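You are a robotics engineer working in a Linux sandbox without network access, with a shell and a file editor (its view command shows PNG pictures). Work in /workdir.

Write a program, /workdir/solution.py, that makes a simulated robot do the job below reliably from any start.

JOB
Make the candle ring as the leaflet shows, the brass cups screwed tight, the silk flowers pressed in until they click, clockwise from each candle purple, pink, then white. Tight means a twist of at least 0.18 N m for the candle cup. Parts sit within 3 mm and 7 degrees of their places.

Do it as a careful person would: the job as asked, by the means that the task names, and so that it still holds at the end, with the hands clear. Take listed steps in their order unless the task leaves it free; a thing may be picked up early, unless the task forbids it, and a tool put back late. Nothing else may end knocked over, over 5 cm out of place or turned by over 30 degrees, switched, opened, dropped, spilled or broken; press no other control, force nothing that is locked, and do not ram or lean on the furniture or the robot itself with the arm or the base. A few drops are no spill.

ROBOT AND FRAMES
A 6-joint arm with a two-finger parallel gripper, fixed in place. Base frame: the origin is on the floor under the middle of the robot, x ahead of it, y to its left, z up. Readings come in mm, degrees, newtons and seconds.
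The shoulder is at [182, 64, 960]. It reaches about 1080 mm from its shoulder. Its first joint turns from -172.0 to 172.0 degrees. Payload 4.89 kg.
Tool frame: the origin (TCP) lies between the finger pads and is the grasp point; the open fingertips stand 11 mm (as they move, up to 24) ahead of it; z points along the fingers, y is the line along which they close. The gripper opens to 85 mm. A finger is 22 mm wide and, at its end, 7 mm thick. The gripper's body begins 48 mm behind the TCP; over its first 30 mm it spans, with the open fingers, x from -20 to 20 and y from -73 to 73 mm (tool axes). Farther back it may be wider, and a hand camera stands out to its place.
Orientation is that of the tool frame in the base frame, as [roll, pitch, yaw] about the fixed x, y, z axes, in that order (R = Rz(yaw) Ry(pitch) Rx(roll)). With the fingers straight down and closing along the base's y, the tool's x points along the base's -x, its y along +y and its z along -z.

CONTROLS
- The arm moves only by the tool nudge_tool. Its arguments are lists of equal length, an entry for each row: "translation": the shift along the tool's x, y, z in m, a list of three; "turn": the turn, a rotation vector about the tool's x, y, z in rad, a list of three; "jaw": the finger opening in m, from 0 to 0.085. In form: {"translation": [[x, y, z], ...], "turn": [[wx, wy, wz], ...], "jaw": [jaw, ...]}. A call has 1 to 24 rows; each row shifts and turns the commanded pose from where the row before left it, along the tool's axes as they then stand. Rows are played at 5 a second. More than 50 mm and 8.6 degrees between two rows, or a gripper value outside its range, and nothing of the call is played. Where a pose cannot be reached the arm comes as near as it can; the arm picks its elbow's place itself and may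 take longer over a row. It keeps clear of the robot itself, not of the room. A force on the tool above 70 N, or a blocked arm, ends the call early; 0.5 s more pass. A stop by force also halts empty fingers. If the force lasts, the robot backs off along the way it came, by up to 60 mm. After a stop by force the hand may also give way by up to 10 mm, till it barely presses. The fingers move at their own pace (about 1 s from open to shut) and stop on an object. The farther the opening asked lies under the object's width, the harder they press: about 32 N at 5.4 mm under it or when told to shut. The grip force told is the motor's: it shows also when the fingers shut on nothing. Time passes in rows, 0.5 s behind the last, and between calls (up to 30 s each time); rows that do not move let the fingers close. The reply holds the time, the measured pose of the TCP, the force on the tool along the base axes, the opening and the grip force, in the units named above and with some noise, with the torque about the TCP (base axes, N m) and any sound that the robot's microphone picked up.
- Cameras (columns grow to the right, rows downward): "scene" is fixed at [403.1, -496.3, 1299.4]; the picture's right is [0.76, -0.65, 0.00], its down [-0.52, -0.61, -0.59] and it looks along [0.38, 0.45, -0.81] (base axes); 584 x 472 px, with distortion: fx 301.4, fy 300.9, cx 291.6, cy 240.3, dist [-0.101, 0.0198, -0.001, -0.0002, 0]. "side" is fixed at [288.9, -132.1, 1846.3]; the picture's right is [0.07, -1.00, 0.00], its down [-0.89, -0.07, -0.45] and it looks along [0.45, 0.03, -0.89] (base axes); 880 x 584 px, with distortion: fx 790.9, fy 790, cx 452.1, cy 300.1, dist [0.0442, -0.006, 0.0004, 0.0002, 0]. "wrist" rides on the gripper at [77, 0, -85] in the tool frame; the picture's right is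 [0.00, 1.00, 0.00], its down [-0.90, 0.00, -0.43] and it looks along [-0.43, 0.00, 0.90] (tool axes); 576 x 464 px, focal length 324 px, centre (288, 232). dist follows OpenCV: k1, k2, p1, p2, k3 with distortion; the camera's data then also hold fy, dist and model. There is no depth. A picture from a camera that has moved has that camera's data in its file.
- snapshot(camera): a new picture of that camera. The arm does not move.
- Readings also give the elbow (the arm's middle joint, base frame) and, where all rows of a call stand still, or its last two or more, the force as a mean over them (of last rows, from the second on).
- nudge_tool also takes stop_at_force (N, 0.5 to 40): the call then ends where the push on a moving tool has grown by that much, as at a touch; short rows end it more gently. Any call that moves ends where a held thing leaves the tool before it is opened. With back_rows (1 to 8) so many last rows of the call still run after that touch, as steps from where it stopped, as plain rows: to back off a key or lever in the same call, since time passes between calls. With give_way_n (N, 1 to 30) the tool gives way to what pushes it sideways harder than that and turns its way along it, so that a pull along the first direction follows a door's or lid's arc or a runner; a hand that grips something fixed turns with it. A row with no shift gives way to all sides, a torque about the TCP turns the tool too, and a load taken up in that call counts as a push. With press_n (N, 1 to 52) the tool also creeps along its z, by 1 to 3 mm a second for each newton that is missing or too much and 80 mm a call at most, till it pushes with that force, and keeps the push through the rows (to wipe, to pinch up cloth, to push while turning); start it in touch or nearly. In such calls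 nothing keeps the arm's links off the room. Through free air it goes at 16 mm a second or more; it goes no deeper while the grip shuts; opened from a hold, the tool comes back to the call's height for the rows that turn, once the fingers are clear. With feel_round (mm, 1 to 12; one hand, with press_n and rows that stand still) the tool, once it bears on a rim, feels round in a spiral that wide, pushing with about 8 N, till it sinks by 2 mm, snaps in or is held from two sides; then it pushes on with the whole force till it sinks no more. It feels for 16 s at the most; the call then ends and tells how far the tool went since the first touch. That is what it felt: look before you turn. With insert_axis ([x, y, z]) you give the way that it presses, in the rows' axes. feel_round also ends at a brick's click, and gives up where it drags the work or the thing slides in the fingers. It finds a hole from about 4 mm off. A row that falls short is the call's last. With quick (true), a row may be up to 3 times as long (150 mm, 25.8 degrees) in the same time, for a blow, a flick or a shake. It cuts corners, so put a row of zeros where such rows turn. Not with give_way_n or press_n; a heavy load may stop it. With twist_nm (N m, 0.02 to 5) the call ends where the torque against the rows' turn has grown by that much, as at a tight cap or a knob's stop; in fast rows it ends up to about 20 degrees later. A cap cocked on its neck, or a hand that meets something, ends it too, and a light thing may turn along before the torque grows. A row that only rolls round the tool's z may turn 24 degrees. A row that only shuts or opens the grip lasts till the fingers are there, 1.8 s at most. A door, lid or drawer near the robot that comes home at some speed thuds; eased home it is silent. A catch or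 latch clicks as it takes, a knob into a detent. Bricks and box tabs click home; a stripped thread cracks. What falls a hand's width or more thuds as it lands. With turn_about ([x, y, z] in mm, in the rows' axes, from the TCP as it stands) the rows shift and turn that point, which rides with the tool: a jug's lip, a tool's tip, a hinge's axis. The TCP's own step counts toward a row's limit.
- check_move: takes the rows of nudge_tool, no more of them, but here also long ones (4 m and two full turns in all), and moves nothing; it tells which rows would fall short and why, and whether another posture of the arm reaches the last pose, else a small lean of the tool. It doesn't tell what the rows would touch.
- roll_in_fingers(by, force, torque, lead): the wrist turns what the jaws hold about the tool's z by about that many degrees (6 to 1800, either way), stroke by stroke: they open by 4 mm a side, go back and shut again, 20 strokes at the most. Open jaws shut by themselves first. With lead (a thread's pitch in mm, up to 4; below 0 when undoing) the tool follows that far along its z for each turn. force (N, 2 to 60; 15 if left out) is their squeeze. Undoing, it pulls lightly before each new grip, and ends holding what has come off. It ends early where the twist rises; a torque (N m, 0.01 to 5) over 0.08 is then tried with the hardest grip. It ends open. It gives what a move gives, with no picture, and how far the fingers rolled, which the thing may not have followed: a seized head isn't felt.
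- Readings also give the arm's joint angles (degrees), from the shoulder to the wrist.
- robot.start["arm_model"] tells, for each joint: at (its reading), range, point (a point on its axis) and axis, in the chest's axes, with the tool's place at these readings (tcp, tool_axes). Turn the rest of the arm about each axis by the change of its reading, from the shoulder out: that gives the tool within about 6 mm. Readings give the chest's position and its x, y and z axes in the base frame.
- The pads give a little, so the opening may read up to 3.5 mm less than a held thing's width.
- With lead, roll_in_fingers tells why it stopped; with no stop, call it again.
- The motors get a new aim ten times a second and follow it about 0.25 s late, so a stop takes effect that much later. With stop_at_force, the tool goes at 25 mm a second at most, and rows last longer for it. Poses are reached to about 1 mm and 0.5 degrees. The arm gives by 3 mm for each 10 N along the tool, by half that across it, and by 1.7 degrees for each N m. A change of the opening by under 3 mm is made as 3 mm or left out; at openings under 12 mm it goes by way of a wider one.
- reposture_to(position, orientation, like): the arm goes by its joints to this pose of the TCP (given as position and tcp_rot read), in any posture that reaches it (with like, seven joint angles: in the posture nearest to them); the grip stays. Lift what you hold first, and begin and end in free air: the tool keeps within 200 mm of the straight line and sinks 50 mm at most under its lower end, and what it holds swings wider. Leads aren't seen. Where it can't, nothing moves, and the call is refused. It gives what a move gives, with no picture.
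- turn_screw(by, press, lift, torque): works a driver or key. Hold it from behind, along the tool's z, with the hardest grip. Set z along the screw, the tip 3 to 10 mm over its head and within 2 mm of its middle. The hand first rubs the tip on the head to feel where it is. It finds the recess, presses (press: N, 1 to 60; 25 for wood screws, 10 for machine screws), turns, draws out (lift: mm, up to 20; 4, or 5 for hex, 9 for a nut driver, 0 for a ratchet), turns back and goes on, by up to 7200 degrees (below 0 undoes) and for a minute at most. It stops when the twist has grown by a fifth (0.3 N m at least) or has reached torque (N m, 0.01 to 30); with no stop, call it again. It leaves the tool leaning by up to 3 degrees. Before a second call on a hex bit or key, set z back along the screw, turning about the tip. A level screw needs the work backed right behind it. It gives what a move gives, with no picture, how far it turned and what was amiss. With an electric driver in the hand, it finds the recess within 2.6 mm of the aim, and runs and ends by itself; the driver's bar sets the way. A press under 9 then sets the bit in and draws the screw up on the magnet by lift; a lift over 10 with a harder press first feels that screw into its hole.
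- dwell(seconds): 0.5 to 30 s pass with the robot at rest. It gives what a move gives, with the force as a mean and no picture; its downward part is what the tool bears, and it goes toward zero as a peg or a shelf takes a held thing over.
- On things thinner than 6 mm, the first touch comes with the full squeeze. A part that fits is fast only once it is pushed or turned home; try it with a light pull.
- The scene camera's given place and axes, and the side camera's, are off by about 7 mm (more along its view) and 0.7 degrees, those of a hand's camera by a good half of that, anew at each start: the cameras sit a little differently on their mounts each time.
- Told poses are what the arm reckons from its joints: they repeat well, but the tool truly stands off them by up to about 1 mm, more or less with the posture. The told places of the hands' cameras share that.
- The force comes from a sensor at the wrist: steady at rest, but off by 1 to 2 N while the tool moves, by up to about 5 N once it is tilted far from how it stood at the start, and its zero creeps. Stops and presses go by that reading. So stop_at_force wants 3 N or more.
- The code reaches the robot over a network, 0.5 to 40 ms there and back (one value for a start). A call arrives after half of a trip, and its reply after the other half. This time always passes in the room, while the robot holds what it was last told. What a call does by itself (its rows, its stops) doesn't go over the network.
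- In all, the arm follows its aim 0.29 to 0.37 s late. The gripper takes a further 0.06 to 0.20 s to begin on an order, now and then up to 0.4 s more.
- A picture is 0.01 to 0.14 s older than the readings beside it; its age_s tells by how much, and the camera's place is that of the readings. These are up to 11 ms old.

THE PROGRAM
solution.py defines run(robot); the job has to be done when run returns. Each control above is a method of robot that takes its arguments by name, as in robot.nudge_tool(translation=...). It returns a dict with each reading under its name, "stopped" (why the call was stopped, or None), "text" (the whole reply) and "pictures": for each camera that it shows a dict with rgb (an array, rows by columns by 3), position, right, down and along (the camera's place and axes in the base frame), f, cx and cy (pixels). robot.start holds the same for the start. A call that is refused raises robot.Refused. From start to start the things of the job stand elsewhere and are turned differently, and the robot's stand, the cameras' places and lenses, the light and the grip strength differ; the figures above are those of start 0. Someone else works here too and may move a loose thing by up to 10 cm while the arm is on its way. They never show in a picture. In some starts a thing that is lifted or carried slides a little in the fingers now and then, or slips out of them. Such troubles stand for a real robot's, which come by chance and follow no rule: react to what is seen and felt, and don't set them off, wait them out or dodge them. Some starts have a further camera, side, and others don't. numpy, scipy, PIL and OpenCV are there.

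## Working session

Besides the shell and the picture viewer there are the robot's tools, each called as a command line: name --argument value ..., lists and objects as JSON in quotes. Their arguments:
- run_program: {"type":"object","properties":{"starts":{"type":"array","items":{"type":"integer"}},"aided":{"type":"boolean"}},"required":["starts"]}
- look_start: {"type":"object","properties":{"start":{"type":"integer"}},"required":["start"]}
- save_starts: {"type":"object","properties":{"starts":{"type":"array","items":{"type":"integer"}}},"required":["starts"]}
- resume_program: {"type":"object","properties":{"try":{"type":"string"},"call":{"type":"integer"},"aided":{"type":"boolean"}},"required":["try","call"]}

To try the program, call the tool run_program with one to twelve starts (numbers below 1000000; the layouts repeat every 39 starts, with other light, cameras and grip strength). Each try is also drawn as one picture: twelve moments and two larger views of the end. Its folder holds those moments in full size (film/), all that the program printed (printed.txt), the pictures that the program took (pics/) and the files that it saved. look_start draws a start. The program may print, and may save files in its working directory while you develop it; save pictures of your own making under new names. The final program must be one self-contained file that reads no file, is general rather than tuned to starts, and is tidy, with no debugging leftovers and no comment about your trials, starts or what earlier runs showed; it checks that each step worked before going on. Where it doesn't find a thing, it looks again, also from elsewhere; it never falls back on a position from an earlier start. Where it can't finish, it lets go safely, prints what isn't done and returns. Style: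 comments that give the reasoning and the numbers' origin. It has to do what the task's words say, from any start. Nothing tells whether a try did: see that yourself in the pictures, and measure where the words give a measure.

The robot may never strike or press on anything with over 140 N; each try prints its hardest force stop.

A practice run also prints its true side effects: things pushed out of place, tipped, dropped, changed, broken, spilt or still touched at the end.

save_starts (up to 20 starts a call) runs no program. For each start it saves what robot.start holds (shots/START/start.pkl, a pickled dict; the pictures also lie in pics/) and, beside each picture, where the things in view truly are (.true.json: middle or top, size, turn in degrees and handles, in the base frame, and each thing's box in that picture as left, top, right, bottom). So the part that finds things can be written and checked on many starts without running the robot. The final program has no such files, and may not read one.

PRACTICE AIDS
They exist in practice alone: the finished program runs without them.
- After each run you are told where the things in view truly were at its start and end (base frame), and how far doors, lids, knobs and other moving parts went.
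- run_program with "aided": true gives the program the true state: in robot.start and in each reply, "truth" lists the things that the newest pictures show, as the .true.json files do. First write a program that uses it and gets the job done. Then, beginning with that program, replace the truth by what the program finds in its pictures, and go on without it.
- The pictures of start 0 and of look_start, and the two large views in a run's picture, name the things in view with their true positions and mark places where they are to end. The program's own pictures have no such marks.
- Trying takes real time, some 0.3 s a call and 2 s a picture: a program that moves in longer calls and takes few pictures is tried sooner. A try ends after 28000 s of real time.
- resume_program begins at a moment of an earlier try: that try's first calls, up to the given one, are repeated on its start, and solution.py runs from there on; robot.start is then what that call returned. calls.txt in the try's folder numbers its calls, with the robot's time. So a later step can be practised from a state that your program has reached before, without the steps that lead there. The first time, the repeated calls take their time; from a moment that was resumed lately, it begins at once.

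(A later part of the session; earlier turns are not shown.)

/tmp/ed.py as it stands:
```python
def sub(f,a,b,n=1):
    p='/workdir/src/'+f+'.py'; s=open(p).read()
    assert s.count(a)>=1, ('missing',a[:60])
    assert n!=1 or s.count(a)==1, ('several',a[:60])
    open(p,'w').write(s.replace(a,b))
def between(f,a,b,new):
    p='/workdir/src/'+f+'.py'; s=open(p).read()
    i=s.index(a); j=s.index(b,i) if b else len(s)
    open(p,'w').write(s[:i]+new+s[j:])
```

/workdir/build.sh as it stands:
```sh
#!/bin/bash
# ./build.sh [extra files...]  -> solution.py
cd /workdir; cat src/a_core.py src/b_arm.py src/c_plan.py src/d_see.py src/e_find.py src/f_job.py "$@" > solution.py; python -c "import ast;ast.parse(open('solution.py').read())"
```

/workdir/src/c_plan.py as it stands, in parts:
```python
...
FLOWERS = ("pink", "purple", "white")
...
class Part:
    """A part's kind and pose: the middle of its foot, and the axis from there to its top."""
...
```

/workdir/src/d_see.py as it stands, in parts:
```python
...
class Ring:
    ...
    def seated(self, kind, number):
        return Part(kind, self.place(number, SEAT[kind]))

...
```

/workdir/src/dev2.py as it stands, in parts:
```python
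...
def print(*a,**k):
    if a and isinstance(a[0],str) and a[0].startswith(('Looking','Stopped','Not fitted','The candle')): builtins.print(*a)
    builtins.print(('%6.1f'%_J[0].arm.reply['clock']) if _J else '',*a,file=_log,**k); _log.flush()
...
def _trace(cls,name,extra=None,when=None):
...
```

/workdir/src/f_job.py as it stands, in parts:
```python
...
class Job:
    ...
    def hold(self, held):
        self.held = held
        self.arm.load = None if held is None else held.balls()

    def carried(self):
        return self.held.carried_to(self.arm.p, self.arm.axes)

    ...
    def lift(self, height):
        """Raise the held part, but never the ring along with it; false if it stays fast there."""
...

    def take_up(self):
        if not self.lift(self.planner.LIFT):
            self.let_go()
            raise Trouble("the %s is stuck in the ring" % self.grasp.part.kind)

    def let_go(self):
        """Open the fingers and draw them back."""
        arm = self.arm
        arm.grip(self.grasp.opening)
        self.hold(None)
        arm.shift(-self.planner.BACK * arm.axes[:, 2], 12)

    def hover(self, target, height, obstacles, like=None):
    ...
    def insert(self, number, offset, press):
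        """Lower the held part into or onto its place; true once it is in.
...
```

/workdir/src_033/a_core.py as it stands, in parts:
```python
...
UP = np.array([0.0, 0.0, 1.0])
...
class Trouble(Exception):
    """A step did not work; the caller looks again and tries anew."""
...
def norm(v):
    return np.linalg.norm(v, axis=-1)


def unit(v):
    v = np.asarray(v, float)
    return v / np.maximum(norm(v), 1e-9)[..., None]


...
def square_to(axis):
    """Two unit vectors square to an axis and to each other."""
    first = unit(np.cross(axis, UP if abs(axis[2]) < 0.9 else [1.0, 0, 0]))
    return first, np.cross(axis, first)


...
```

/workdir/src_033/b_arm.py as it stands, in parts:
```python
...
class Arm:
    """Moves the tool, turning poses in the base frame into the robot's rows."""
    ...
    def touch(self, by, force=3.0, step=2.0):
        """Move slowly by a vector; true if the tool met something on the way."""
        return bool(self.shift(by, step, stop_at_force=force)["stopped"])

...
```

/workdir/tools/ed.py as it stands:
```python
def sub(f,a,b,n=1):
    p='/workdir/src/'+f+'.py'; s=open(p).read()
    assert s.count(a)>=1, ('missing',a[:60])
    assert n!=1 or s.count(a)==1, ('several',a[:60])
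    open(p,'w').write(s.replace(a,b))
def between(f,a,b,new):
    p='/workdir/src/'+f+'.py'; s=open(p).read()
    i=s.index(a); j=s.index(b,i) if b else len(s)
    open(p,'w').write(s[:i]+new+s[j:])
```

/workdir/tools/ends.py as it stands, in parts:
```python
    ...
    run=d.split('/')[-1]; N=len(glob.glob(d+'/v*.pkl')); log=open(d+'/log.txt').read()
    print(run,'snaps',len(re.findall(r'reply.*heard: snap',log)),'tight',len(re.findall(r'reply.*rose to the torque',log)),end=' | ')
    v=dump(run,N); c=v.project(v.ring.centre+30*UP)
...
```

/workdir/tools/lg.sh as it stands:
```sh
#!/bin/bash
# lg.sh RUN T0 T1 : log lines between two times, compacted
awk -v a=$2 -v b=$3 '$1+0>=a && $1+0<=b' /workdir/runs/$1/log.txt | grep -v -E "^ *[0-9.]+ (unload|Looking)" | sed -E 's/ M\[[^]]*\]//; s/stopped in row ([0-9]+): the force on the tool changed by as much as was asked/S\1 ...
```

run_program --starts '[1015,1018,1022,1027]' --aided true

```text
start 1015: the program ran to its end; ended at 1019 s after 472 calls; force stops 0; side effects: none; picture: runs/042_start1015/film.png
truly, at the start (base frame, mm): moss ring middle [736.0, -116.0, 761.0], turned -91.0 degrees; leaf collar middle [607.0, 103.0, 746.0], turned -90.0 degrees; dinner candle middle [796.0, 277.0, 811.0], turned -86.0 degrees; leaf collar middle [697.0, 274.0, 746.0], turned -70.0 degrees; dinner candle middle [801.0, 198.0, 811.0], turned -86.0 degrees; leaf collar middle [724.0, 390.0, 746.0], turned -5.0 degrees; dinner candle middle [806.0, 118.0, 811.0], turned -86.0 degrees; candle cup middle [899.0, 116.0, 754.0], turned 124.0 degrees; candle cup middle [884.0, 286.0, 754.0], turned -170.0 degrees; candle cup middle [726.0, 184.0, 754.0], turned 151.0 degrees; silk chrysanthemum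 middle [622.0, -322.0, 767.0], turned -90.0 degrees; silk chrysanthemum middle [942.0, -406.0, 761.0], turned -98.0 degrees; silk chrysanthemum middle [929.0, -535.0, 761.0], turned -164.0 degrees; silk rose middle [622.0, -406.0, 777.0], turned -90.0 degrees; silk rose middle [607.0, -597.0, 771.0], turned 30.0 degrees; silk rose middle [851.0, -369.0, 771.0], turned 60.0 degrees
truly, at the end (base frame, mm): moss ring middle [717.0, -113.0, 761.0], turned -92.0 degrees; leaf collar middle [607.0, 103.0, 746.0], turned -90.0 degrees; dinner candle middle [796.0, 277.0, 811.0], turned -86.0 degrees; leaf collar middle [697.0, 274.0, 746.0], turned -70.0 degrees; dinner candle middle [801.0, 198.0, 811.0], turned -86.0 degrees; leaf collar middle [724.0, 390.0, 746.0], turned -5.0 degrees; dinner candle middle [806.0, 118.0, 811.0], turned -86.0 degrees; candle cup middle [899.0, 116.0, 754.0], turned 124.0 degrees; candle cup middle [884.0, 286.0, 754.0], turned -170.0 degrees; candle cup middle [726.0, 184.0, 754.0], turned 151.0 degrees; silk chrysanthemum middle [721.0, 2.0, 785.0], turned -93.0 degrees; silk chrysanthemum middle [815.0, -175.0, 785.0], turned -156.0 degrees; silk chrysanthemum middle [614.0, -167.0, 785.0], turned -40.0 degrees; silk rose middle [771.0, -214.0, 795.0], turned 23.0 degrees; silk rose middle [600.0, -109.0, 795.0], turned 112.0 degrees; silk rose middle [777.0, -15.0, 795.0], turned 44.0 degrees
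The candle test is over

start 1018: the program ran to its end; ended at 1135 s after 562 calls; force stops 0; side effects: none; picture: runs/042_start1018/film.png
truly, at the start (base frame, mm): moss ring middle [722.0, -57.0, 761.0], turned -90.0 degrees; leaf collar middle [573.0, 166.0, 746.0], turned -93.0 degrees; dinner candle middle [738.0, 331.0, 811.0], turned -92.0 degrees; leaf collar middle [610.0, 269.0, 746.0], turned -86.0 degrees; dinner candle middle [735.0, 251.0, 811.0], turned -92.0 degrees; leaf collar middle [613.0, 451.0, 746.0], turned 152.0 degrees; dinner candle middle [732.0, 171.0, 811.0], turned -92.0 degrees; candle cup middle [860.0, 142.0, 754.0], turned 79.0 degrees; candle cup middle [568.0, 353.0, 754.0], turned -177.0 degrees; candle cup middle [943.0, 185.0, 754.0], turned -60.0 degrees; silk chrysanthemum middle [550.0, -265.0, 767.0], turned -92.0 degrees; silk chrysanthemum middle [629.0, -350.0, 767.0], turned -92.0 degrees; silk chrysanthemum middle [640.0, -508.0, 761.0], turned -94.0 degrees; silk rose middle [547.0, -348.0, 777.0], turned -92.0 degrees; silk rose middle [551.0, -561.0, 771.0], turned -91.0 degrees; silk rose middle [714.0, -272.0, 777.0], turned -92.0 degrees
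truly, at the end (base frame, mm): moss ring middle [720.0, -54.0, 761.0], turned -90.0 degrees; leaf collar middle [573.0, 166.0, 746.0], turned -93.0 degrees; dinner candle middle [738.0, 331.0, 811.0], turned -92.0 degrees; leaf collar middle [610.0, 269.0, 746.0], turned -86.0 degrees; dinner candle middle [735.0, 251.0, 811.0], turned -92.0 degrees; leaf collar middle [613.0, 451.0, 746.0], turned 152.0 degrees; dinner candle middle [732.0, 171.0, 811.0], turned -92.0 degrees; candle cup middle [860.0, 142.0, 754.0], turned 79.0 degrees; candle cup middle [568.0, 353.0, 754.0], turned -177.0 degrees; candle cup middle [943.0, 185.0, 754.0], turned -60.0 degrees; silk chrysanthemum middle [619.0, -113.0, 785.0], turned 84.0 degrees; silk chrysanthemum middle [719.0, 61.0, 785.0], turned -103.0 degrees; silk chrysanthemum middle [819.0, -111.0, 785.0], turned -80.0 degrees; silk rose middle [776.0, 47.0, 795.0], turned 19.0 degrees; silk rose middle [605.0, -55.0, 795.0], turned -5.0 degrees; silk rose middle [778.0, -155.0, 795.0], turned -101.0 degrees
Looking again: the pink is not in the fingers as meant.
Looking again: a move was cut short: stopped in row 13: the held thing left the tool; the commanded pose is now the measured one.
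The candle test is over

start 1022: the program ran to its end; ended at 867 s after 441 calls; force stops 0; side effects: none; picture: runs/042_start1022/film.png
truly, at the start (base frame, mm): moss ring middle [738.0, -16.0, 761.0], turned -89.0 degrees; leaf collar middle [647.0, 203.0, 746.0], turned -88.0 degrees; dinner candle middle [770.0, 369.0, 811.0], turned -84.0 degrees; leaf collar middle [673.0, 306.0, 746.0], turned -107.0 degrees; dinner candle middle [779.0, 290.0, 811.0], turned -84.0 degrees; leaf collar middle [876.0, 402.0, 746.0], turned 179.0 degrees; dinner candle middle [788.0, 210.0, 811.0], turned -84.0 degrees; candle cup middle [582.0, 413.0, 754.0], turned -34.0 degrees; candle cup middle [676.0, 415.0, 754.0], turned 179.0 degrees; candle cup middle [687.0, 489.0, 754.0], turned 89.0 degrees; silk chrysanthemum middle [622.0, -223.0, 767.0], turned -90.0 degrees; silk chrysanthemum middle [703.0, -305.0, 767.0], turned -90.0 degrees; silk chrysanthemum middle [984.0, -233.0, 761.0], turned -77.0 degrees; silk rose middle [622.0, -306.0, 777.0], turned -90.0 degrees; silk rose middle [993.0, -347.0, 771.0], turned 53.0 degrees; silk rose middle [800.0, -510.0, 771.0], turned -104.0 degrees
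truly, at the end (base frame, mm): moss ring middle [728.0, -17.0, 761.0], turned -90.0 degrees; leaf collar middle [647.0, 203.0, 746.0], turned -88.0 degrees; dinner candle middle [770.0, 369.0, 811.0], turned -84.0 degrees; leaf collar middle [673.0, 306.0, 746.0], turned -107.0 degrees; dinner candle middle [779.0, 290.0, 811.0], turned -84.0 degrees; leaf collar middle [876.0, 402.0, 746.0], turned 179.0 degrees; dinner candle middle [788.0, 210.0, 811.0], turned -84.0 degrees; candle cup middle [582.0, 413.0, 754.0], turned -34.0 degrees; candle cup middle [676.0, 415.0, 754.0], turned 179.0 degrees; candle cup middle [687.0, 489.0, 754.0], turned 89.0 degrees; silk chrysanthemum middle [626.0, -74.0, 785.0], turned 37.0 degrees; silk chrysanthemum middle [727.0, 98.0, 785.0], turned -149.0 degrees; silk chrysanthemum middle [827.0, -75.0, 785.0], turned 178.0 degrees; silk rose middle [784.0, -115.0, 795.0], turned 19.0 degrees; silk rose middle [784.0, 84.0, 795.0], turned 50.0 degrees; silk rose middle [613.0, -17.0, 795.0], turned -75.0 degrees
The candle test is over

start 1027: the program ran to its end; ended at 835 s after 397 calls; force stops 0; side effects: none; picture: runs/042_start1027/film.png
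truly, at the start (base frame, mm): moss ring middle [641.0, -54.0, 761.0], turned -89.0 degrees; leaf collar middle [532.0, 158.0, 746.0], turned -92.0 degrees; dinner candle middle [700.0, 357.0, 811.0], turned -89.0 degrees; leaf collar middle [519.0, 301.0, 746.0], turned -87.0 degrees; dinner candle middle [701.0, 277.0, 811.0], turned -89.0 degrees; leaf collar middle [541.0, 429.0, 746.0], turned 108.0 degrees; dinner candle middle [702.0, 197.0, 811.0], turned -89.0 degrees; candle cup middle [625.0, 291.0, 754.0], turned -151.0 degrees; candle cup middle [849.0, 190.0, 754.0], turned -97.0 degrees; candle cup middle [606.0, 195.0, 754.0], turned 34.0 degrees; silk chrysanthemum middle [574.0, -576.0, 761.0], turned -150.0 degrees; silk chrysanthemum middle [470.0, -518.0, 761.0], turned -164.0 degrees; silk chrysanthemum middle [685.0, -437.0, 767.0], turned -90.0 degrees; silk rose middle [522.0, -356.0, 777.0], turned -90.0 degrees; silk rose middle [691.0, -567.0, 771.0], turned 99.0 degrees; silk rose middle [686.0, -274.0, 777.0], turned -90.0 degrees
truly, at the end (base frame, mm): moss ring middle [632.0, -50.0, 761.0], turned -89.0 degrees; leaf collar middle [532.0, 158.0, 746.0], turned -92.0 degrees; dinner candle middle [700.0, 357.0, 811.0], turned -89.0 degrees; leaf collar middle [519.0, 301.0, 746.0], turned -87.0 degrees; dinner candle middle [701.0, 277.0, 811.0], turned -89.0 degrees; leaf collar middle [541.0, 429.0, 746.0], turned 108.0 degrees; dinner candle middle [702.0, 197.0, 811.0], turned -89.0 degrees; candle cup middle [625.0, 291.0, 754.0], turned -151.0 degrees; candle cup middle [849.0, 190.0, 754.0], turned -97.0 degrees; candle cup middle [606.0, 195.0, 754.0], turned 34.0 degrees; silk chrysanthemum middle [531.0, -110.0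, 785.0], turned 85.0 degrees; silk chrysanthemum middle [730.0, -106.0, 785.0], turned 99.0 degrees; silk chrysanthemum middle [629.0, 65.0, 785.0], turned -103.0 degrees; silk rose middle [691.0, -148.0, 795.0], turned -10.0 degrees; silk rose middle [685.0, 49.0, 795.0], turned -173.0 degrees; silk rose middle [516.0, -51.0, 795.0], turned -13.0 degrees
The candle test is over
```

```bash
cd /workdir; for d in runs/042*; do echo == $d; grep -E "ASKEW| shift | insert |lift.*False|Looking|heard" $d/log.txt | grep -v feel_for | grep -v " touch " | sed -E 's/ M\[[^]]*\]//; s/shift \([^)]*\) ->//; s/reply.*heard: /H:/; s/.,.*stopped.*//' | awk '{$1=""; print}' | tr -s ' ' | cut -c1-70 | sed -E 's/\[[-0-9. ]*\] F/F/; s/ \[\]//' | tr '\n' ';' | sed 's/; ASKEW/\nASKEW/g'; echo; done
```

```text
== runs/042_start1015
 ASKEW 9.2; F[-2.6, -0.3, -1.5] w52.1; insert (2 0 18) -> False; H:snap; insert (2 0 28) -> True
ASKEW 7.1; F[1.0, 3.0, -1.4] w51.1; insert (6 0 18) -> False; H:snap; insert (6 0 28) -> True
ASKEW 7.5; H:snap; insert (10 0 18) -> True
ASKEW 6.2; H:snap; insert (1 0 18) -> True
ASKEW 10.0; F[-2.4, -1.0, -1.2] w51.1; insert (5 0 18) -> False; H:snap; insert (5 0 28) -> True
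ASKEW 6.9; H:snap; insert (9 0 18) -> True
ASKEW 9.9; F[1.8, 2.4, -1.5] w47.1; insert (3 0 18) -> False; H:snap; insert (3 0 28) -> True
ASKEW 9.4; H:snap; insert (7 0 18) -> True
ASKEW 8.0; F[-3.0, -0.7, -1.1] w50.8; insert (11 0 18) -> False; H:snap; insert (11 0 28) -> True;
== runs/042_start1018
 ASKEW 9.2; F[1.1, 0.1, -2.0] w46.5; insert (2 0 18) -> False; ! insert (2 0 28) the pink is not in the fingers as meant; Looking again: the pink is not in the fingers as meant.; F[1.2, 0.0, -1.2] w41.2; H:snap; insert (2 0 18) -> True
ASKEW 7.1; H:snap; insert (6 0 18) -> True
ASKEW 7.5; F[-0.5, -0.6, -0.1] w52.0; insert (10 0 18) -> False; H:snap; insert (10 0 28) -> True
ASKEW 6.2; H:snap; insert (1 0 18) -> True
ASKEW 10.0; F[-1.2, -0.4, 0.1] w54.8; insert (5 0 18) -> False; H:snap; insert (5 0 28) -> True
ASKEW 6.9; H:snap; insert (9 0 18) -> True
ASKEW 9.9; H:snap; insert (3 0 18) -> True
ASKEW 9.4; F[0.8, -0.2, -0.9] w48.0; insert (7 0 18) -> False; H:snap; insert (7 0 28) -> True; Looking again: a move was cut short: stopped in row 13: the held thin
ASKEW 8.0; H:snap; insert (11 0 18) -> True;
== runs/042_start1022
 ASKEW 9.2; F[-0.2, -0.7, -1.0] w50.8; insert (2 0 18) -> False; H:snap; insert (2 0 28) -> True
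ASKEW 7.1; H:snap; insert (6 0 18) -> True
ASKEW 7.5; H:snap; insert (10 0 18) -> True
ASKEW 6.2; H:snap; insert (1 0 18) -> True
ASKEW 10.0; F[0.5, 0.5, 0.0] w54.8; insert (5 0 18) -> False; H:snap; insert (5 0 28) -> True
ASKEW 6.9; H:snap; insert (9 0 18) -> True
ASKEW 9.9; H:snap; insert (3 0 18) -> True
ASKEW 9.4; F[-0.4, -1.3, -1.1] w51.2; insert (7 0 18) -> False; H:snap; insert (7 0 28) -> True
ASKEW 8.0; F[0.1, -1.4, -1.2] w46.8; insert (11 0 18) -> False; H:snap; insert (11 0 28) -> True;
== runs/042_start1027
 ASKEW 9.2; F[1.8, 0.5, 1.1] w51.7; insert (2 0 18) -> False; H:snap; insert (2 0 28) -> True
ASKEW 7.1; H:snap; insert (6 0 18) -> True
ASKEW 7.5; H:snap; insert (10 0 18) -> True
ASKEW 6.2; H:snap; insert (1 0 18) -> True
ASKEW 10.0; F[0.6, 0.0, -0.8] w52.8; insert (5 0 18) -> False; H:snap; insert (5 0 28) -> True; unload () -> None F[0.
ASKEW 6.9; H:snap; insert (9 0 18) -> True
ASKEW 9.9; H:snap; insert (3 0 18) -> True
ASKEW 9.4; F[-3.5, -1.1, -0.8] w51.3; insert (7 0 18) -> False; H:snap; insert (7 0 28) -> True
ASKEW 8.0; F[2.1, 0.3, 0.0] w46.4; insert (11 0 18) -> False; H:snap; insert (11 0 28) -> True;
```

```bash
cd /workdir && cat > /tmp/cfg.py <<'EOF'
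DROP=set(); CHANCE=0.0; MOST=1; ROWS=28; SEED=0; STOP='white'; FLIP=False; SKIP={'collar','cup'}
_ins=Job.insert; _r=np.random.default_rng(7); _seen=set(); _mode=[None]
_feel=Arm.feel_for_hole
def _feel4(self,radius,force):
    _feel(self,radius,force)
    if _mode[0]=='wedge' and not self.clicked:
        for f in (26,38): self.touch(-(4+0.3*f)*UP,f,1.0)
    if _mode[0]=='deaf': self.clicked=False
Arm.feel_for_hole=_feel4
def _ins4(self,number,offset,press):
    _mode[0]=None
    if number not in _seen:
        _seen.add(number)
        if number in (2,9):
            _mode[0]='deaf'; print('ASKEW deaf'); return _ins(self,number,offset,press)
        _mode[0]='wedge'
        true=self.held
        a=_r.uniform(0,360); deg=_r.uniform(7.5,9)
        u,v=square_to(true.axis)
        axis=unit(true.axis+np.tan(np.radians(deg))*(np.cos(np.radians(a))*u+np.sin(np.radians(a))*v))
        self.hold(Part(true.kind,true.foot,axis)); print('ASKEW',round(deg,1))
        r=_ins(self,number,offset,press)
        if self.held is not None: self.hold(true)
        return r
    return _ins(self,number,offset,press)
Job.insert=_ins4
_trace(Arm,'shift',_arm,when=lambda a,by,*x,**k:k.get('rest')==2)
EOF
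./build.sh src/dev2.py src/dev3.py /tmp/cfg.py
```

```text
(no output)
```

run_program --starts '[1016,1024,1029]' --aided true

```text
start 1016: the program ran to its end; ended at 1109 s after 649 calls; force stops 0; side effects: none; picture: runs/043_start1016/film.png
truly, at the start (base frame, mm): moss ring middle [594.0, -99.0, 761.0], turned -89.0 degrees; leaf collar middle [581.0, 403.0, 746.0], turned -173.0 degrees; dinner candle middle [633.0, 282.0, 811.0], turned -88.0 degrees; leaf collar middle [725.0, 206.0, 746.0], turned -3.0 degrees; dinner candle middle [636.0, 202.0, 811.0], turned -88.0 degrees; leaf collar middle [489.0, 248.0, 746.0], turned -2.0 degrees; dinner candle middle [639.0, 122.0, 811.0], turned -88.0 degrees; candle cup middle [693.0, 415.0, 754.0], turned -99.0 degrees; candle cup middle [529.0, 175.0, 754.0], turned -3.0 degrees; candle cup middle [493.0, 346.0, 754.0], turned -28.0 degrees; silk chrysanthemum middle [458.0, -322.0, 767.0], turned -88.0 degrees; silk chrysanthemum middle [469.0, -603.0, 761.0], turned 39.0 degrees; silk chrysanthemum middle [580.0, -611.0, 761.0], turned -103.0 degrees; silk rose middle [461.0, -405.0, 777.0], turned -88.0 degrees; silk rose middle [694.0, -565.0, 771.0], turned -119.0 degrees; silk rose middle [750.0, -374.0, 771.0], turned 125.0 degrees
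truly, at the end (base frame, mm): moss ring middle [596.0, -100.0, 761.0], turned -94.0 degrees; leaf collar middle [581.0, 403.0, 746.0], turned -173.0 degrees; dinner candle middle [633.0, 282.0, 811.0], turned -88.0 degrees; leaf collar middle [725.0, 206.0, 746.0], turned -3.0 degrees; dinner candle middle [636.0, 202.0, 811.0], turned -88.0 degrees; leaf collar middle [489.0, 248.0, 746.0], turned -2.0 degrees; dinner candle middle [639.0, 122.0, 811.0], turned -88.0 degrees; candle cup middle [693.0, 415.0, 754.0], turned -99.0 degrees; candle cup middle [529.0, 175.0, 754.0], turned -3.0 degrees; candle cup middle [493.0, 346.0, 754.0], turned -28.0 degrees; silk chrysanthemum middle [603.0, 15.0, 785.0], turned -36.0 degrees; silk chrysanthemum middle [690.0, -164.0, 785.0], turned -86.0 degrees; silk chrysanthemum middle [491.0, -151.0, 785.0], turned 170.0 degrees; silk rose middle [645.0, -203.0, 795.0], turned -29.0 degrees; silk rose middle [660.0, -6.0, 795.0], turned -65.0 degrees; silk rose middle [478.0, -91.0, 795.0], turned 82.0 degrees
Looking again: the purple is not in the fingers as meant.
Looking again: the purple is stuck in the ring.
Looking again: the purple is stuck in the ring.
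Looking again: the purple is stuck in the ring.
Looking again: the purple is not where it was.
Looking again: the purple is stuck in the ring.
Looking again: the purple is stuck in the ring.
Looking again: the purple is stuck in the ring.
Looking again: the purple is stuck in the ring.
Looking again: the purple is stuck in the ring.
Stopped: a step failed 10 times.
Not fitted: purple at place 9, white at place 3, white at place 7, white at place 11, candle at place 0, candle at place 4, candle at place 8

start 1024: the program ran to its end; ended at 507 s after 258 calls; force stops 0; side effects: none; picture: runs/043_start1024/film.png
truly, at the start (base frame, mm): moss ring middle [704.0, -100.0, 761.0], turned -90.0 degrees; leaf collar middle [602.0, 134.0, 746.0], turned -86.0 degrees; dinner candle middle [724.0, 316.0, 811.0], turned -82.0 degrees; leaf collar middle [625.0, 241.0, 746.0], turned -41.0 degrees; dinner candle middle [736.0, 237.0, 811.0], turned -82.0 degrees; leaf collar middle [630.0, 394.0, 746.0], turned -72.0 degrees; dinner candle middle [747.0, 158.0, 811.0], turned -82.0 degrees; candle cup middle [804.0, 387.0, 754.0], turned -40.0 degrees; candle cup middle [858.0, 237.0, 754.0], turned 129.0 degrees; candle cup middle [523.0, 347.0, 754.0], turned 162.0 degrees; silk chrysanthemum middle [533.0, -314.0, 761.0], turned -44.0 degrees; silk chrysanthemum middle [654.0, -395.0, 767.0], turned -90.0 degrees; silk chrysanthemum middle [870.0, -309.0, 761.0], turned 96.0 degrees; silk rose middle [782.0, -563.0, 771.0], turned 81.0 degrees; silk rose middle [665.0, -578.0, 771.0], turned -101.0 degrees; silk rose middle [834.0, -435.0, 771.0], turned -25.0 degrees
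truly, at the end (base frame, mm): moss ring middle [705.0, -101.0, 761.0], turned -90.0 degrees; leaf collar middle [602.0, 134.0, 746.0], turned -86.0 degrees; dinner candle middle [724.0, 316.0, 811.0], turned -82.0 degrees; leaf collar middle [625.0, 241.0, 746.0], turned -41.0 degrees; dinner candle middle [736.0, 237.0, 811.0], turned -82.0 degrees; leaf collar middle [630.0, 394.0, 746.0], turned -72.0 degrees; dinner candle middle [747.0, 158.0, 811.0], turned -82.0 degrees; candle cup middle [804.0, 387.0, 754.0], turned -40.0 degrees; candle cup middle [858.0, 237.0, 754.0], turned 129.0 degrees; candle cup middle [523.0, 347.0, 754.0], turned 162.0 degrees; silk chrysanthemum middle [803.0, -160.0, 785.0], turned -150.0 degrees; silk chrysanthemum middle [704.0, 14.0, 785.0], turned -77.0 degrees; silk chrysanthemum middle [604.0, -159.0, 785.0], turned -134.0 degrees; silk rose middle [587.0, -100.0, 795.0], turned 75.0 degrees; silk rose middle [762.0, -201.0, 795.0], turned -28.0 degrees; silk rose middle [760.0, -2.0, 795.0], turned 134.0 degrees
Looking again: the pink is not where it was.
The candle test is over

start 1029: the program ran to its end; ended at 405 s after 212 calls; force stops 0; side effects: none; picture: runs/043_start1029/film.png
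truly, at the start (base frame, mm): moss ring middle [719.0, -111.0, 761.0], turned -91.0 degrees; leaf collar middle [578.0, 100.0, 746.0], turned -90.0 degrees; dinner candle middle [752.0, 273.0, 811.0], turned -94.0 degrees; leaf collar middle [563.0, 208.0, 746.0], turned -91.0 degrees; dinner candle middle [746.0, 193.0, 811.0], turned -94.0 degrees; leaf collar middle [635.0, 322.0, 746.0], turned -128.0 degrees; dinner candle middle [740.0, 113.0, 811.0], turned -94.0 degrees; candle cup middle [651.0, 160.0, 754.0], turned 70.0 degrees; candle cup middle [546.0, 386.0, 754.0], turned -132.0 degrees; candle cup middle [909.0, 226.0, 754.0], turned 69.0 degrees; silk chrysanthemum middle [572.0, -322.0, 767.0], turned -90.0 degrees; silk chrysanthemum middle [654.0, -404.0, 767.0], turned -90.0 degrees; silk chrysanthemum middle [736.0, -486.0, 767.0], turned -90.0 degrees; silk rose middle [507.0, -480.0, 771.0], turned 148.0 degrees; silk rose middle [654.0, -488.0, 777.0], turned -90.0 degrees; silk rose middle [821.0, -336.0, 771.0], turned 58.0 degrees
truly, at the end (base frame, mm): moss ring middle [720.0, -114.0, 761.0], turned -92.0 degrees; leaf collar middle [578.0, 100.0, 746.0], turned -90.0 degrees; dinner candle middle [752.0, 273.0, 811.0], turned -94.0 degrees; leaf collar middle [563.0, 208.0, 746.0], turned -91.0 degrees; dinner candle middle [746.0, 193.0, 811.0], turned -94.0 degrees; leaf collar middle [635.0, 322.0, 746.0], turned -128.0 degrees; dinner candle middle [740.0, 113.0, 811.0], turned -94.0 degrees; candle cup middle [651.0, 160.0, 754.0], turned 70.0 degrees; candle cup middle [546.0, 386.0, 754.0], turned -132.0 degrees; candle cup middle [909.0, 226.0, 754.0], turned 69.0 degrees; silk chrysanthemum middle [817.0, -175.0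, 785.0], turned -157.0 degrees; silk chrysanthemum middle [616.0, -169.0, 785.0], turned 84.0 degrees; silk chrysanthemum middle [723.0, 0.0, 785.0], turned -156.0 degrees; silk rose middle [771.0, -215.0, 795.0], turned 118.0 degrees; silk rose middle [605.0, -111.0, 795.0], turned -75.0 degrees; silk rose middle [778.0, -16.0, 795.0], turned 114.0 degrees
The candle test is over
```

```bash
cd /workdir; for d in runs/043*; do echo == $d; grep -E "ASKEW| shift | insert |lift.*False|Looking|heard" $d/log.txt | grep -v feel_for | grep -v " touch " | sed -E 's/ M\[[^]]*\]//; s/shift \([^)]*\) ->//; s/reply.*heard: /H:/; s/.,.*stopped.*//' | awk '{$1=""; print}' | tr -s ' ' | cut -c1-70 | sed -E 's/\[[-0-9. ]*\] F/F/; s/ \[\]//' | tr '\n' ';' | sed 's/; ASKEW/\nASKEW/g' | cut -c1-700; echo; done; grep -n "ASKEW" runs/043_start1016/log.txt
```

```text
== runs/043_start1016
 ASKEW deaf; H:snap; F[-0.6, 0.8, -8.1] w49.9; F[0.4, 1.3, -7.9] w49.9; F[0.0, 1.7, -6.9] w50.4; lift (46.00) -> False; insert (2 0 18) -> True
ASKEW 8.8; F[1.0, 0.4, 0.1] w49.9; insert (6 0 18) -> False; H:snap; insert (6 0 28) -> True
ASKEW 7.8; H:snap; insert (10 0 18) -> True
ASKEW 8.8; H:snap']; insert (1 0 18) -> True
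ASKEW 8.7; H:snap; insert (5 0 18) -> True; unload () -> None F[-3.
ASKEW deaf; H:snap; F[-0.8, 1.5, -8.0] w54.7; F[-0.7, 0.3, -8.5] w54.7; F[-2.1, 4.5, -1.7] w54.1; insert (9 0 18) -> False; Looking again: the purple is not in the fingers as meant.; F[0.6, 1.3, -7.7] w51.2; F[-0.5, 0.9, -6.9] w51.2; F[0.4, 1.5, -7.6] w51.2; lift (35.00) -> False; Looking again: the purple is stuck in the ring.; F[0.6, 1.5, -7.9] w50.9; F[0.0, 0.4, -8.1] w50.9; F[0.5, 0.2, -8.3] w50.9; lift (35.00) -> False; Looking again: the purple is stuck in the ring.; F[-0.5, 0.7, -9.1] w50.9; F[-0.4, 1.1, -8.7] w50.9; F[-0.5, 1.2, -9.3] w50.9; lift (35.00) -> False; Looking again: the purple is stuck in the ring.; Looking again: the purple is not where it was.; F[0.9, 1.6, -8.2] w52.0;

== runs/043_start1024
 ASKEW deaf; H:snap; F[-0.1, 1.7, -5.6] w50.0; F[0.5, 0.8, -6.4] w50.4; F[0.1, 1.8, -5.2] w50.4; lift (46.00) -> False; insert (2 0 18) -> True; Looking again: the pink is not where it was.
ASKEW 8.8; H:snap; insert (6 0 18) -> True
ASKEW 7.8; H:snap; insert (10 0 18) -> True
ASKEW 8.8; H:snap; insert (1 0 18) -> True
ASKEW 8.7; H:snap; insert (5 0 18) -> True
ASKEW deaf; H:snap; F[-1.8, -1.0, -7.5] w52.8; F[-1.9, -1.0, -8.7] w52.8; F[-1.0, -1.0, -7.2] w52.8; lift (46.00) -> False; insert (9 0 18) -> True;

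== runs/043_start1029
 ASKEW deaf; H:snap; F[-1.6, 3.8, -6.3] w51.7; F[-1.4, 2.8, -6.5] w51.7; F[-1.4, 2.4, -5.3] w51.7; lift (46.00) -> False; insert (2 0 18) -> True
ASKEW 8.8; H:snap; insert (6 0 18) -> True
ASKEW 7.8; H:snap; insert (10 0 18) -> True
ASKEW 8.8; H:snap; insert (1 0 18) -> True
ASKEW 8.7; H:snap; insert (5 0 18) -> True
ASKEW deaf; H:snap; insert (9 0 18) -> True; unload () -> None F[0.;

12:  99.7 ASKEW deaf
35: 169.8 ASKEW 8.8
69: 263.4 ASKEW 7.8
85: 315.6 ASKEW 8.8
104: 378.9 ASKEW 8.7
123: 451.5 ASKEW deaf
```

```bash
cd /workdir && tools/lg.sh 043_start1016 450 600 240; sed -n '/^class Bench/,$p' src/e_find.py
```

```text
 451.5 track (V44 <purple [ 584.2 -104.1 929.2] t54.7 y75>) -> True [ 591. -100.6] 0.26 
 451.5 gauge () -> 1.68 V44 held [12.7 -0.1 36.5] ax [-27.1 2.1 -50.5] 
 451.5 ASKEW deaf
 457.9 hover (<purple [590.5 14.4 763.7] t0.0 y0> 46.00 ) -> <S 47.0 [584.8 11.9 801.8] z[ 0.5 0.1 -0.9]> 
 457.9 track (V45 <purple [590.4 13.7 809.1] t0.3 y-164>) -> True [591.2 -99.8] 0.17 
 466.3 touch ([ -0. -0. -27.] 3.50 1.50) -> True [587. 12.7 810.8] F[0.0, 0.9, 0.4] w54.7 ['S13'] 
 469.3 reply [586.3 13.7 801.9] F[0.1, 1.4, 0.5] w54.7 ['went: [-0.7, 0.9, -1.0]', 'heard: snap', 'stopped in row 2: it sank and bears again, or is held from two sides']
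 469.3 feel_for_hole (3 18) [586.3 13.7 801.9] F[0.1, 1.4, 0.5] w54.7 ['went: [-0.7, 0.9, -1.0]', 'heard: snap', 'stopped in row 2: it sank and bears again, or is held from two sides'] 
 471.7 shift ([ 0. 0. 12.] 6) -> [586.9 13.8 812.4] F[-0.8, 1.5, -8.0] w54.7 [] 
 478.6 shift ([ 0. 0. 12.] 6) -> [586.1 13.1 815. ] F[-0.7, 0.3, -8.5] w54.7 [] 
 485.6 shift ([ 0. 0. 12.] 6) -> [586.4 13.3 815.5] F[-2.1, 4.5, -1.7] w54.1 [] 
 487.2 reply [586.4 12.6 848.2] F[-0.4, 0.8, 0.4] w0.0 ['stopped in row 4: the held thing left the tool']
 487.2 lift (46.00) -> True 
 487.2 insert (9 0 18) -> False 
 493.5 ! gauge () the purple is not in the fingers as meant
 493.5 ! fit_part (purple 9) the purple is not in the fingers as meant
 496.1 recover () 
 516.8 track (V49) -> True [596.1 -97.8] -0.25 
 516.8 follow (V49) 
 516.8 survey ((V47 V48 V49 V50 V51 V52) ) -> True V53 0.79<candle [638.6 122.2 747.7] t0.0 y0> 0.79<candle [636.1 202.7 747.7] t0.0 y0> 0.75<candle [633.1 282.2 747.7] t0.0 y0> 0.84<collar [580.1 402.2 739.7] t0.0 y0> 0.82<collar [489.1 24
 528.5 fit (purple [598.12 16.22 790.7 ] (V54 V55)) -> ([0.71 0.7 ] <purple [597.1 19.2 761.7] t0.0 y0>) 
 528.5 inspect (<purple [598.1 16.2 761.7] t0.0 y0>) -> <purple [597.1 19.2 761.7] t0.0 y0> V55 
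 534.4 recentre (<purple [597.1 19.2 761.7] t0.0 y0> (V56)) -> ([0.61] <purple [601.4 15. 761.7] t0.0 y0>) 
 541.5 shift ([ 0. 0. 12.] 6) -> [595.2 19.5 811.3] F[0.6, 1.3, -7.7] w51.2 [] 
 547.2 shift ([ 0. 0. 12.] 6) -> [595.1 18.2 809.1] F[-0.5, 0.9, -6.9] w51.2 [] 
 554.1 shift ([ 0. 0. 12.] 6) -> [595. 18.4 811. ] F[0.4, 1.5, -7.6] w51.2 [] 
 558.8 lift (35.00) -> False 
 561.5 ! pick (<purple [597.1 19.2 761.7] t0.0 y0> <G sl30 w52 sk0 r0>) the purple is stuck in the ring
 561.5 ! fit_part (purple 9) the purple is stuck in the ring
 563.1 recover () 
 582.3 track (V59) -> True [594.1 -98.4] -1.25 
 582.3 follow (V59) 
 582.3 survey ((V57 V58 V59 V60 V61 V62) ) -> True V63 0.72<candle [639.1 124.1 747.7] t0.0 y0> 0.71<candle [636.6 204.1 747.7] t0.0 y0> 0.67<candle [631.6 281.6 747.7] t0.0 y0> 0.84<collar [579.6 401.6 739.7] t0.0 y0> 0.81<collar [488.1 24
 595.0 fit (purple [599.55 15.62 790.7 ] (V64 V65)) -> ([0.71 0.7 ] <purple [597.1 19.6 761.7] t0.0 y0>) 
 595.0 inspect (<purple [599.6 15.6 761.7] t0.0 y0>) -> <purple [597.1 19.6 761.7] t0.0 y0> V65 
class Bench:
    """What stands on the bench: the loose parts, their wooden holders and the leaflet."""

    def __init__(self, ring):
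        self.ring = ring
        self.parts, self.holders, self.leaflet = [], [], None
        self.duds = []       # spots where a closer look did not bear out a find
        self.corners = []    # spots where there was no room to take a part
        # Points known to lie over the bench.
        self.extent = (ring.centre + 155 * heading(np.arange(0, 360, 30)))[:, :2]

    @property
    def level(self):
        return self.ring.centre[2]

    def floor(self, spot):
        """The height of what a part at a spot rests on, and whether that is a holder."""
        for centre, yaw, half, top in self.holders:
            if np.all(np.abs((spot - centre) @ turn(UP, yaw))[:2] < half - 6):
                return top, True
        on_moss = abs(norm((spot - self.ring.centre)[:2]) - RING_RADIUS) < RING_HALF_WIDTH - 10
        return self.level + MOSS_TOP * on_moss, False

    def bears(self, collar):
        """Whether a collar lies flat on the bare bench; only there is its tilt known exactly."""
        return collar.axis[2] > 0.999 and collar.lowest() < self.level + 1

    def obstacles(self, without=None):
        """The shapes to keep clear of, one loose part left out."""
        shapes, ring = Obstacles(self.level), self.ring
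        shapes.front = self.extent[:, 0].min()
        # Felt with a fingertip: the moss, and the leaves that slope off it on both sides.
        shapes.posts += [(*ring.centre[:2], half, self.level + top, RING_RADIUS - 2)
                         for half, top in ((45, MOSS_TOP + 2.5), (52, 15))]
        shapes.posts += [(*ring.place(k)[:2], 8, self.level + STUD_TOP, 0) for k in range(12)]
        for part in self.parts + ring.parts():
            if part is not without:
                shapes.posts += part.posts()
        shapes.blocks += self.holders
        if self.leaflet is not None:
            shapes.solids.append(self.leaflet)
        # What lies beyond the work is not mapped: keep low things and walls at bay there.
        for way in (heading(0), heading(90), heading(-90)):
            end = (self.extent @ way[:2]).max()
            shapes.solids.append(np.array([np.r_[-way, -end - 130], np.r_[UP, self.level + 200]]))
            shapes.solids.append(np.array([np.r_[-way, -end - (220 if way[0] > 0.5 else 330)]]))
        return shapes

    def stations(self, obstacles, near, count=4):
        """Roomy spots on the bench, well inside the area where things were seen to stand."""
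        grid = level_grid(self.ring.centre, (300, 620), 15).reshape(-1, 3)
        outline = cv2.convexHull(self.extent.astype(np.float32))
        inside = np.array([cv2.pointPolygonTest(outline, (x, y), True) for x, y, _ in grid])
        free = np.minimum(obstacles.gaps(grid, 0), inside + 25)
        out = norm(grid[:, :2])
        merit = (np.minimum(free, 85) - 0.25 * np.maximum(np.abs(out - 690) - 110, 0)
                 - 0.02 * norm(grid - near))
        # The ring's middle has to stay bare: held parts are measured against it.
        merit[(free < 40) | (norm(grid - self.ring.centre) < RING_RADIUS)] = -np.inf
        spots = []
        while len(spots) < count and np.isfinite(merit.max()):
            spots.append(grid[merit.argmax()])
            merit[norm(grid - spots[-1]) < 70] = -np.inf
        return spots

    def loose_only(self, kind, views):
        """Pictures without the fitted parts of a kind, which could pass for a loose one nearby."""
        return [view.without([part for part in self.ring.parts() if part.kind == kind]) for view in views]

    def fit(self, kind, spot, views, halvings=4):
        """The resting pose near a spot that best matches the pictures; (matches, part)."""
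        views = self.loose_only(kind, views)
        if kind == "collar":
            return self.fit_collar(spot, views, halvings)
        floor, in_holder = self.floor(spot)
        model = Silhouette(kind, views, floor)
        blank = Part(kind, spot)
        sunk = SUNK.get(kind, 0.0) * in_holder

        def standing(x):
            return Part(kind, [x[0], x[1], floor - sunk])

        def leaning(x):
            return blank.resting([x[0], x[1], floor], tilted(x[3] if len(x) > 3 else tilt, x[2]))

        fits = [model.climb(standing, spot[:2], (4, 4), halvings)]
        if kind == "candle" and in_holder:    # a dropped one may stand beside the holes
            score, part = model.climb(lambda x: Part(kind, [*x, floor]), spot[:2], (4, 4), halvings)
            fits.append((score - 0.1 * abs(score), part))
        for tilt in REST_TILTS[kind]:
            starts = [np.r_[spot[:2], yaw] for yaw in range(0, 360 if tilt < 180 else 1, 20)]
            starts.sort(key=lambda x: -model.score(leaning(x)))
            # A cup's two ends look alike until it is well centred, so try it both ways round.
            for start in [starts[0]] + [starts[0] + [0, 0, 180]] * (kind == "cup" and tilt < 180):
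                if kind in FLOWERS:
                    score, part = model.climb(leaning, np.r_[start, tilt], (4, 4, 12, 10), halvings)
                else:
                    score, part = model.climb(leaning, start, (4, 4, 12), halvings)
                if kind not in FLOWERS or part.tilt > 40:
                    # Seen from its head, a lying flower is much like a standing one.
                    fits.append((score - (0.07 if kind in FLOWERS else 0.02) * abs(score), part))
        score, part = max(fits, key=lambda fit: fit[0])
        if halvings > 2 and (part.tilt > 0 or model.match(part).min() < 0.35):
            # It may lean on something; close pictures from two sides can tell.
            free_score, free = model.loosen(part, halvings)
            if kind in FLOWERS:
                free_score, free = Silhouette(kind, views).loosen(model.swivel(free), halvings)
            if free_score > score + 0.15 * abs(score):
                part = free
        return model.match(part), part

    def fit_collar(self, spot, views, halvings):
        """Like `fit`. A collar that has been dropped may lean on things or lie upside down."""
        model, blank = Rosette(views), Part("collar", spot)
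        score, part = model.climb(lambda x: Part("collar", [*x, self.floor(np.r_[x, 0])[0]]),
                                  spot[:2], (4, 4), halvings + 1)
        fits = [model.loosen(part, halvings)]
        if fits[0][0] < 0.6:
            tilts = (30, 65) if halvings > 2 else (30,)
            axes = [UP] + [tilted(tilt, yaw) for tilt in tilts for yaw in range(0, 360, 60)]
            fits += [model.loosen(blank.resting([*spot[:2], self.level + height], axis), 2)
                     for axis in axes for height in (0, MOSS_TOP)]
        free_score, free = model.loosen(max(fits, key=lambda fit: fit[0])[1], halvings)
        if free_score > score + 0.06:
            part = free
        if part.axis[2] < 0:
            part = part.flipped()
        if halvings > 2 and model.rise(part) < 0:
            part = part.flipped()
            part.gap = model.gap(part)
        return model.match(part), part

    def recentre(self, part, views):
        """A part shifted over its support to match the pictures; (matches, part)."""
        views = self.loose_only(part.kind, views)
        model = (Rosette(views) if part.kind == "collar" else
                 Silhouette(part.kind, views, self.floor(part.middle)[0]))
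        part = model.climb(lambda x: part.moved([*x, 0]), (0, 0), (2, 2))[1]
        return model.match(part), part

    def in_sight(self, views, grid):
        """For each picture, where on a grid the fingers and the leaflet leave the view free."""
        sights = [view.sample(view.clear, grid) for view in views]
        if self.leaflet is not None:
            front, sides = self.leaflet[0], self.leaflet[1:]
            behind = grid @ front[:3] - front[3]
            for view, sight in zip(views, sights):
                ahead = view.eye @ front[:3] - front[3]
                cross = view.eye + (grid - view.eye) * (ahead / (ahead - np.minimum(behind, 0)))[..., None]
                sight *= (behind > 0) | ((cross @ sides[:, :3].T - sides[:, 3]).max(-1) > -8)
        return sights

    def spots(self, kind, views, centre, half):
        """Where patches of a kind's colour and size show in all pictures, the clearest first."""
        step = 2.5
        material, views = PIECES[kind][-1][0], self.loose_only(kind, views)
        found = []
        for heights, radius in PATCHES[kind]:
            shown = []
            for height in heights:
                grid = level_grid(np.r_[centre[:2], self.level + height], half, step)
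                sights = self.in_sight(views, grid)
                maps = [view.sample(view.maps[material], grid) for view in views]
                shown.append(sum(a * b for a, b in zip(maps, sights)) / (sum(sights) + 0.2))
            shown = np.min(shown, 0).astype(np.float32)
            patch = blur(shown, 0.6 * radius / step) - blur(shown, 1.5 * radius / step)
            peaks = (patch == cv2.dilate(patch, disc(int(24 / step)))) & (patch > 0.1)
            found += zip(patch[peaks], grid[peaks])
        spots = []
        for _, spot in sorted(found, key=lambda pair: -pair[0]):
            if all(norm((spot - other)[:2]) > 20 for other in spots):
                spots.append(spot)
        return spots

    def best_views(self, views, spot, count=3):
        """The nearest pictures that show the surroundings of a spot."""
        grid = level_grid(spot, 25, 12.5)
        clear = [view for view, sight in zip(views, self.in_sight(views, grid)) if sight.mean() > 0.9]
        return sorted(clear, key=lambda view: norm(view.eye - spot))[:count]

    def wooden(self, views, grid):
        """Where on a level grid the pictures show wood, wherever no part stands in the way."""
        wood, bare = 0.0, 0.0
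        for view, sight in zip(views, self.in_sight(views, grid)):
            covered = sum(view.maps[name] for name in ("wax",) + FLOWERS)
            wood = wood + view.sample(view.maps["wood"], grid) * sight
            bare = bare + view.sample(np.clip(1 - covered - view.maps["wood"], 0, 1), grid) * sight
        mask = cv2.morphologyEx((wood > 2 * bare + 0.3).astype(np.uint8), cv2.MORPH_OPEN, disc(2))
        return cv2.morphologyEx(mask, cv2.MORPH_CLOSE, disc(3))

    def find_holders(self, views):
        """Box in the flowers' board (some 210 mm square) and the candles' stand (220 by 57)."""
        self.holders = []
        for top, areas in ((BOARD_TOP, (2.5e4, 7e4)), (STAND_TOP, (6e3, 2e4))):
            # On one level alone a block's sides would pass for more of its top.
            grid = level_grid(self.ring.centre + [60, 0, top], (340, 700), 2.5)
            mask = self.wooden(views, grid) & self.wooden(views, grid - (top - 2) * UP)
            for outline in cv2.findContours(mask, cv2.RETR_EXTERNAL, cv2.CHAIN_APPROX_NONE)[0]:
                points = grid[outline[:, 0, 1], outline[:, 0, 0], :2].astype(np.float32)
                centre, size, yaw = cv2.minAreaRect(points)
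                if areas[0] < size[0] * size[1] < areas[1]:
                    self.holders.append((np.r_[centre, 0], yaw, np.array(size) / 2 + 2.5,
                                         self.level + top))

    def find_leaflet(self, views):
        """Triangulate print that several pictures show, and box in the sheet that it lies on."""
        sift = cv2.SIFT_create(contrastThreshold=0.02)
        marks = [sift.detectAndCompute(cv2.cvtColor(view.rgb, cv2.COLOR_RGB2GRAY),
                                       (view.clear > 0).astype(np.uint8)) for view in views]
        points = []
        for i, j in combinations(range(len(views)), 2):
            eyes = np.array([views[i].eye, views[j].eye])
            if not 60 < norm(eyes[0] - eyes[1]) < 330 or not (marks[i][0] and marks[j][0]):
                continue
            for pair in cv2.BFMatcher(crossCheck=True).match(marks[i][1], marks[j][1]):
                rays = np.array([views[i].ray(marks[i][0][pair.queryIdx].pt),
                                 views[j].ray(marks[j][0][pair.trainIdx].pt)])
                if angle_between(*rays) > 8:
                    point = triangulate(eyes, rays)
                    if angle_between(point - eyes, rays).max() < 0.2:
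                        points.append(point)
        points = np.reshape(points, (-1, 3))
        offset = points - self.ring.centre
        points = points[(offset[:, 0] > 100) & (offset[:, 2] > 15) & (norm(offset) < 700)]
        if len(points) < 25:
            return
        trios = points[np.random.default_rng(0).integers(len(points), size=(600, 3))]
        normals = unit(np.cross(trios[:, 1] - trios[:, 0], trios[:, 2] - trios[:, 0]))
        near = np.abs(np.einsum("nk,nmk->nm", normals, points - trios[:, :1])) < 3
        upright = (np.abs(normals[:, 2]) < 0.8) & (norm(normals) > 0.5)
        sheet = points[near[np.argmax(near.sum(1) * upright)]]
        if len(sheet) < 25:
            return
        middle = sheet.mean(0)
        normal = np.linalg.svd(sheet - middle, full_matrices=False)[2][2]
        normal *= np.sign((views[0].eye - middle) @ normal)
        along = unit(np.cross(UP, normal))
        sheet = sheet[np.abs((sheet - middle) @ along) < 230]
        # The print stops some 20 mm short of the sheet's edges.
        self.leaflet = np.array([np.r_[normal, normal @ middle + 2]] + [
            np.r_[way, (sheet @ way).max() + 24] for way in (along, -along, UP)])

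    def may_lie_at(self, kind, spot):
        """False for spots in or behind the leaflet, and at fitted parts of the same kind."""
        if self.leaflet is not None and np.max(self.leaflet[:, :3] @ spot - self.leaflet[:, 3]) < 8:
            return False
        return not self.ring.shows(kind, spot)

    def survey(self, views, missing):
        """Find the holders and as many loose parts as are still missing; true if all were found."""
        self.find_holders(views)
        found = []
        for kind, count in missing.items():
            # Beyond this the arm does not reach.
            spots = self.spots(kind, views, self.ring.centre + [30, 0, 0], (310, 660)) if count else []
            for spot in [spot for spot in spots if self.may_lie_at(kind, spot)][:count + 4]:
                chosen = self.best_views(views, spot)
                if chosen:
                    matches, part = self.fit(kind, spot, chosen, halvings=2)
                    doubts = sum(norm(part.middle - dud) < 25 for dud in self.duds)
                    match = np.sort(matches)[-2:].mean()    # something may hide it in one picture
                    if match > 0.6 * SURE[kind] and self.may_lie_at(kind, part.middle):
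                        found.append((match - 0.15 * doubts, part))
        self.parts, wanted, sure = [], dict(missing), True
        for match, part in sorted(found, key=lambda pair: -pair[0]):
            if wanted[part.kind] and all(norm(part.middle - other.middle) > 24 for other in self.parts):
                self.parts.append(part)
                wanted[part.kind] -= 1
                sure &= match > SURE[part.kind]
        corners = [centre + turn(UP, yaw) @ [sx * half[0], sy * half[1], 0]
                   for centre, yaw, half, _ in self.holders for sx in (1, -1) for sy in (1, -1)]
        self.extent = np.vstack([self.extent] + [spot[:2] for spot in corners]
                                + [part.middle[:2] for part in self.parts])
        return sure and not any(wanted.values()) and len(self.holders) >= 2 and self.leaflet is not None
```

```bash
cd /workdir && python - <<'EOF'
import sys; sys.path.insert(0,'tools')
from ed import *
sub('f_job','''    def take_up(self):
        if not self.lift(self.planner.LIFT):
            self.let_go()
            raise Trouble("the %s is stuck in the ring" % self.grasp.part.kind)
''','''    def take_up(self):
        """Lift the held part clear, or leave it if it is fast in the ring."""
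        if self.lift(self.planner.LIFT):
            return
        (kind, number), foot = self.todo[0], self.carried().foot
        self.let_go()
        if kind in FLOWERS and norm(foot - self.ring.seated(kind, number).foot) < 20:
            # Only its catch holds a flower in its socket, so that step is done after all.
            self.ring.fitted[number].append(kind)
            self.todo.pop(0)
        raise Trouble("the %s is fast in the ring" % kind)
''')
EOF
sed -i "s/STOP='white'/STOP='candle'/" /tmp/cfg.py; ./build.sh src/dev2.py src/dev3.py /tmp/cfg.py
```

```text
(no output)
```

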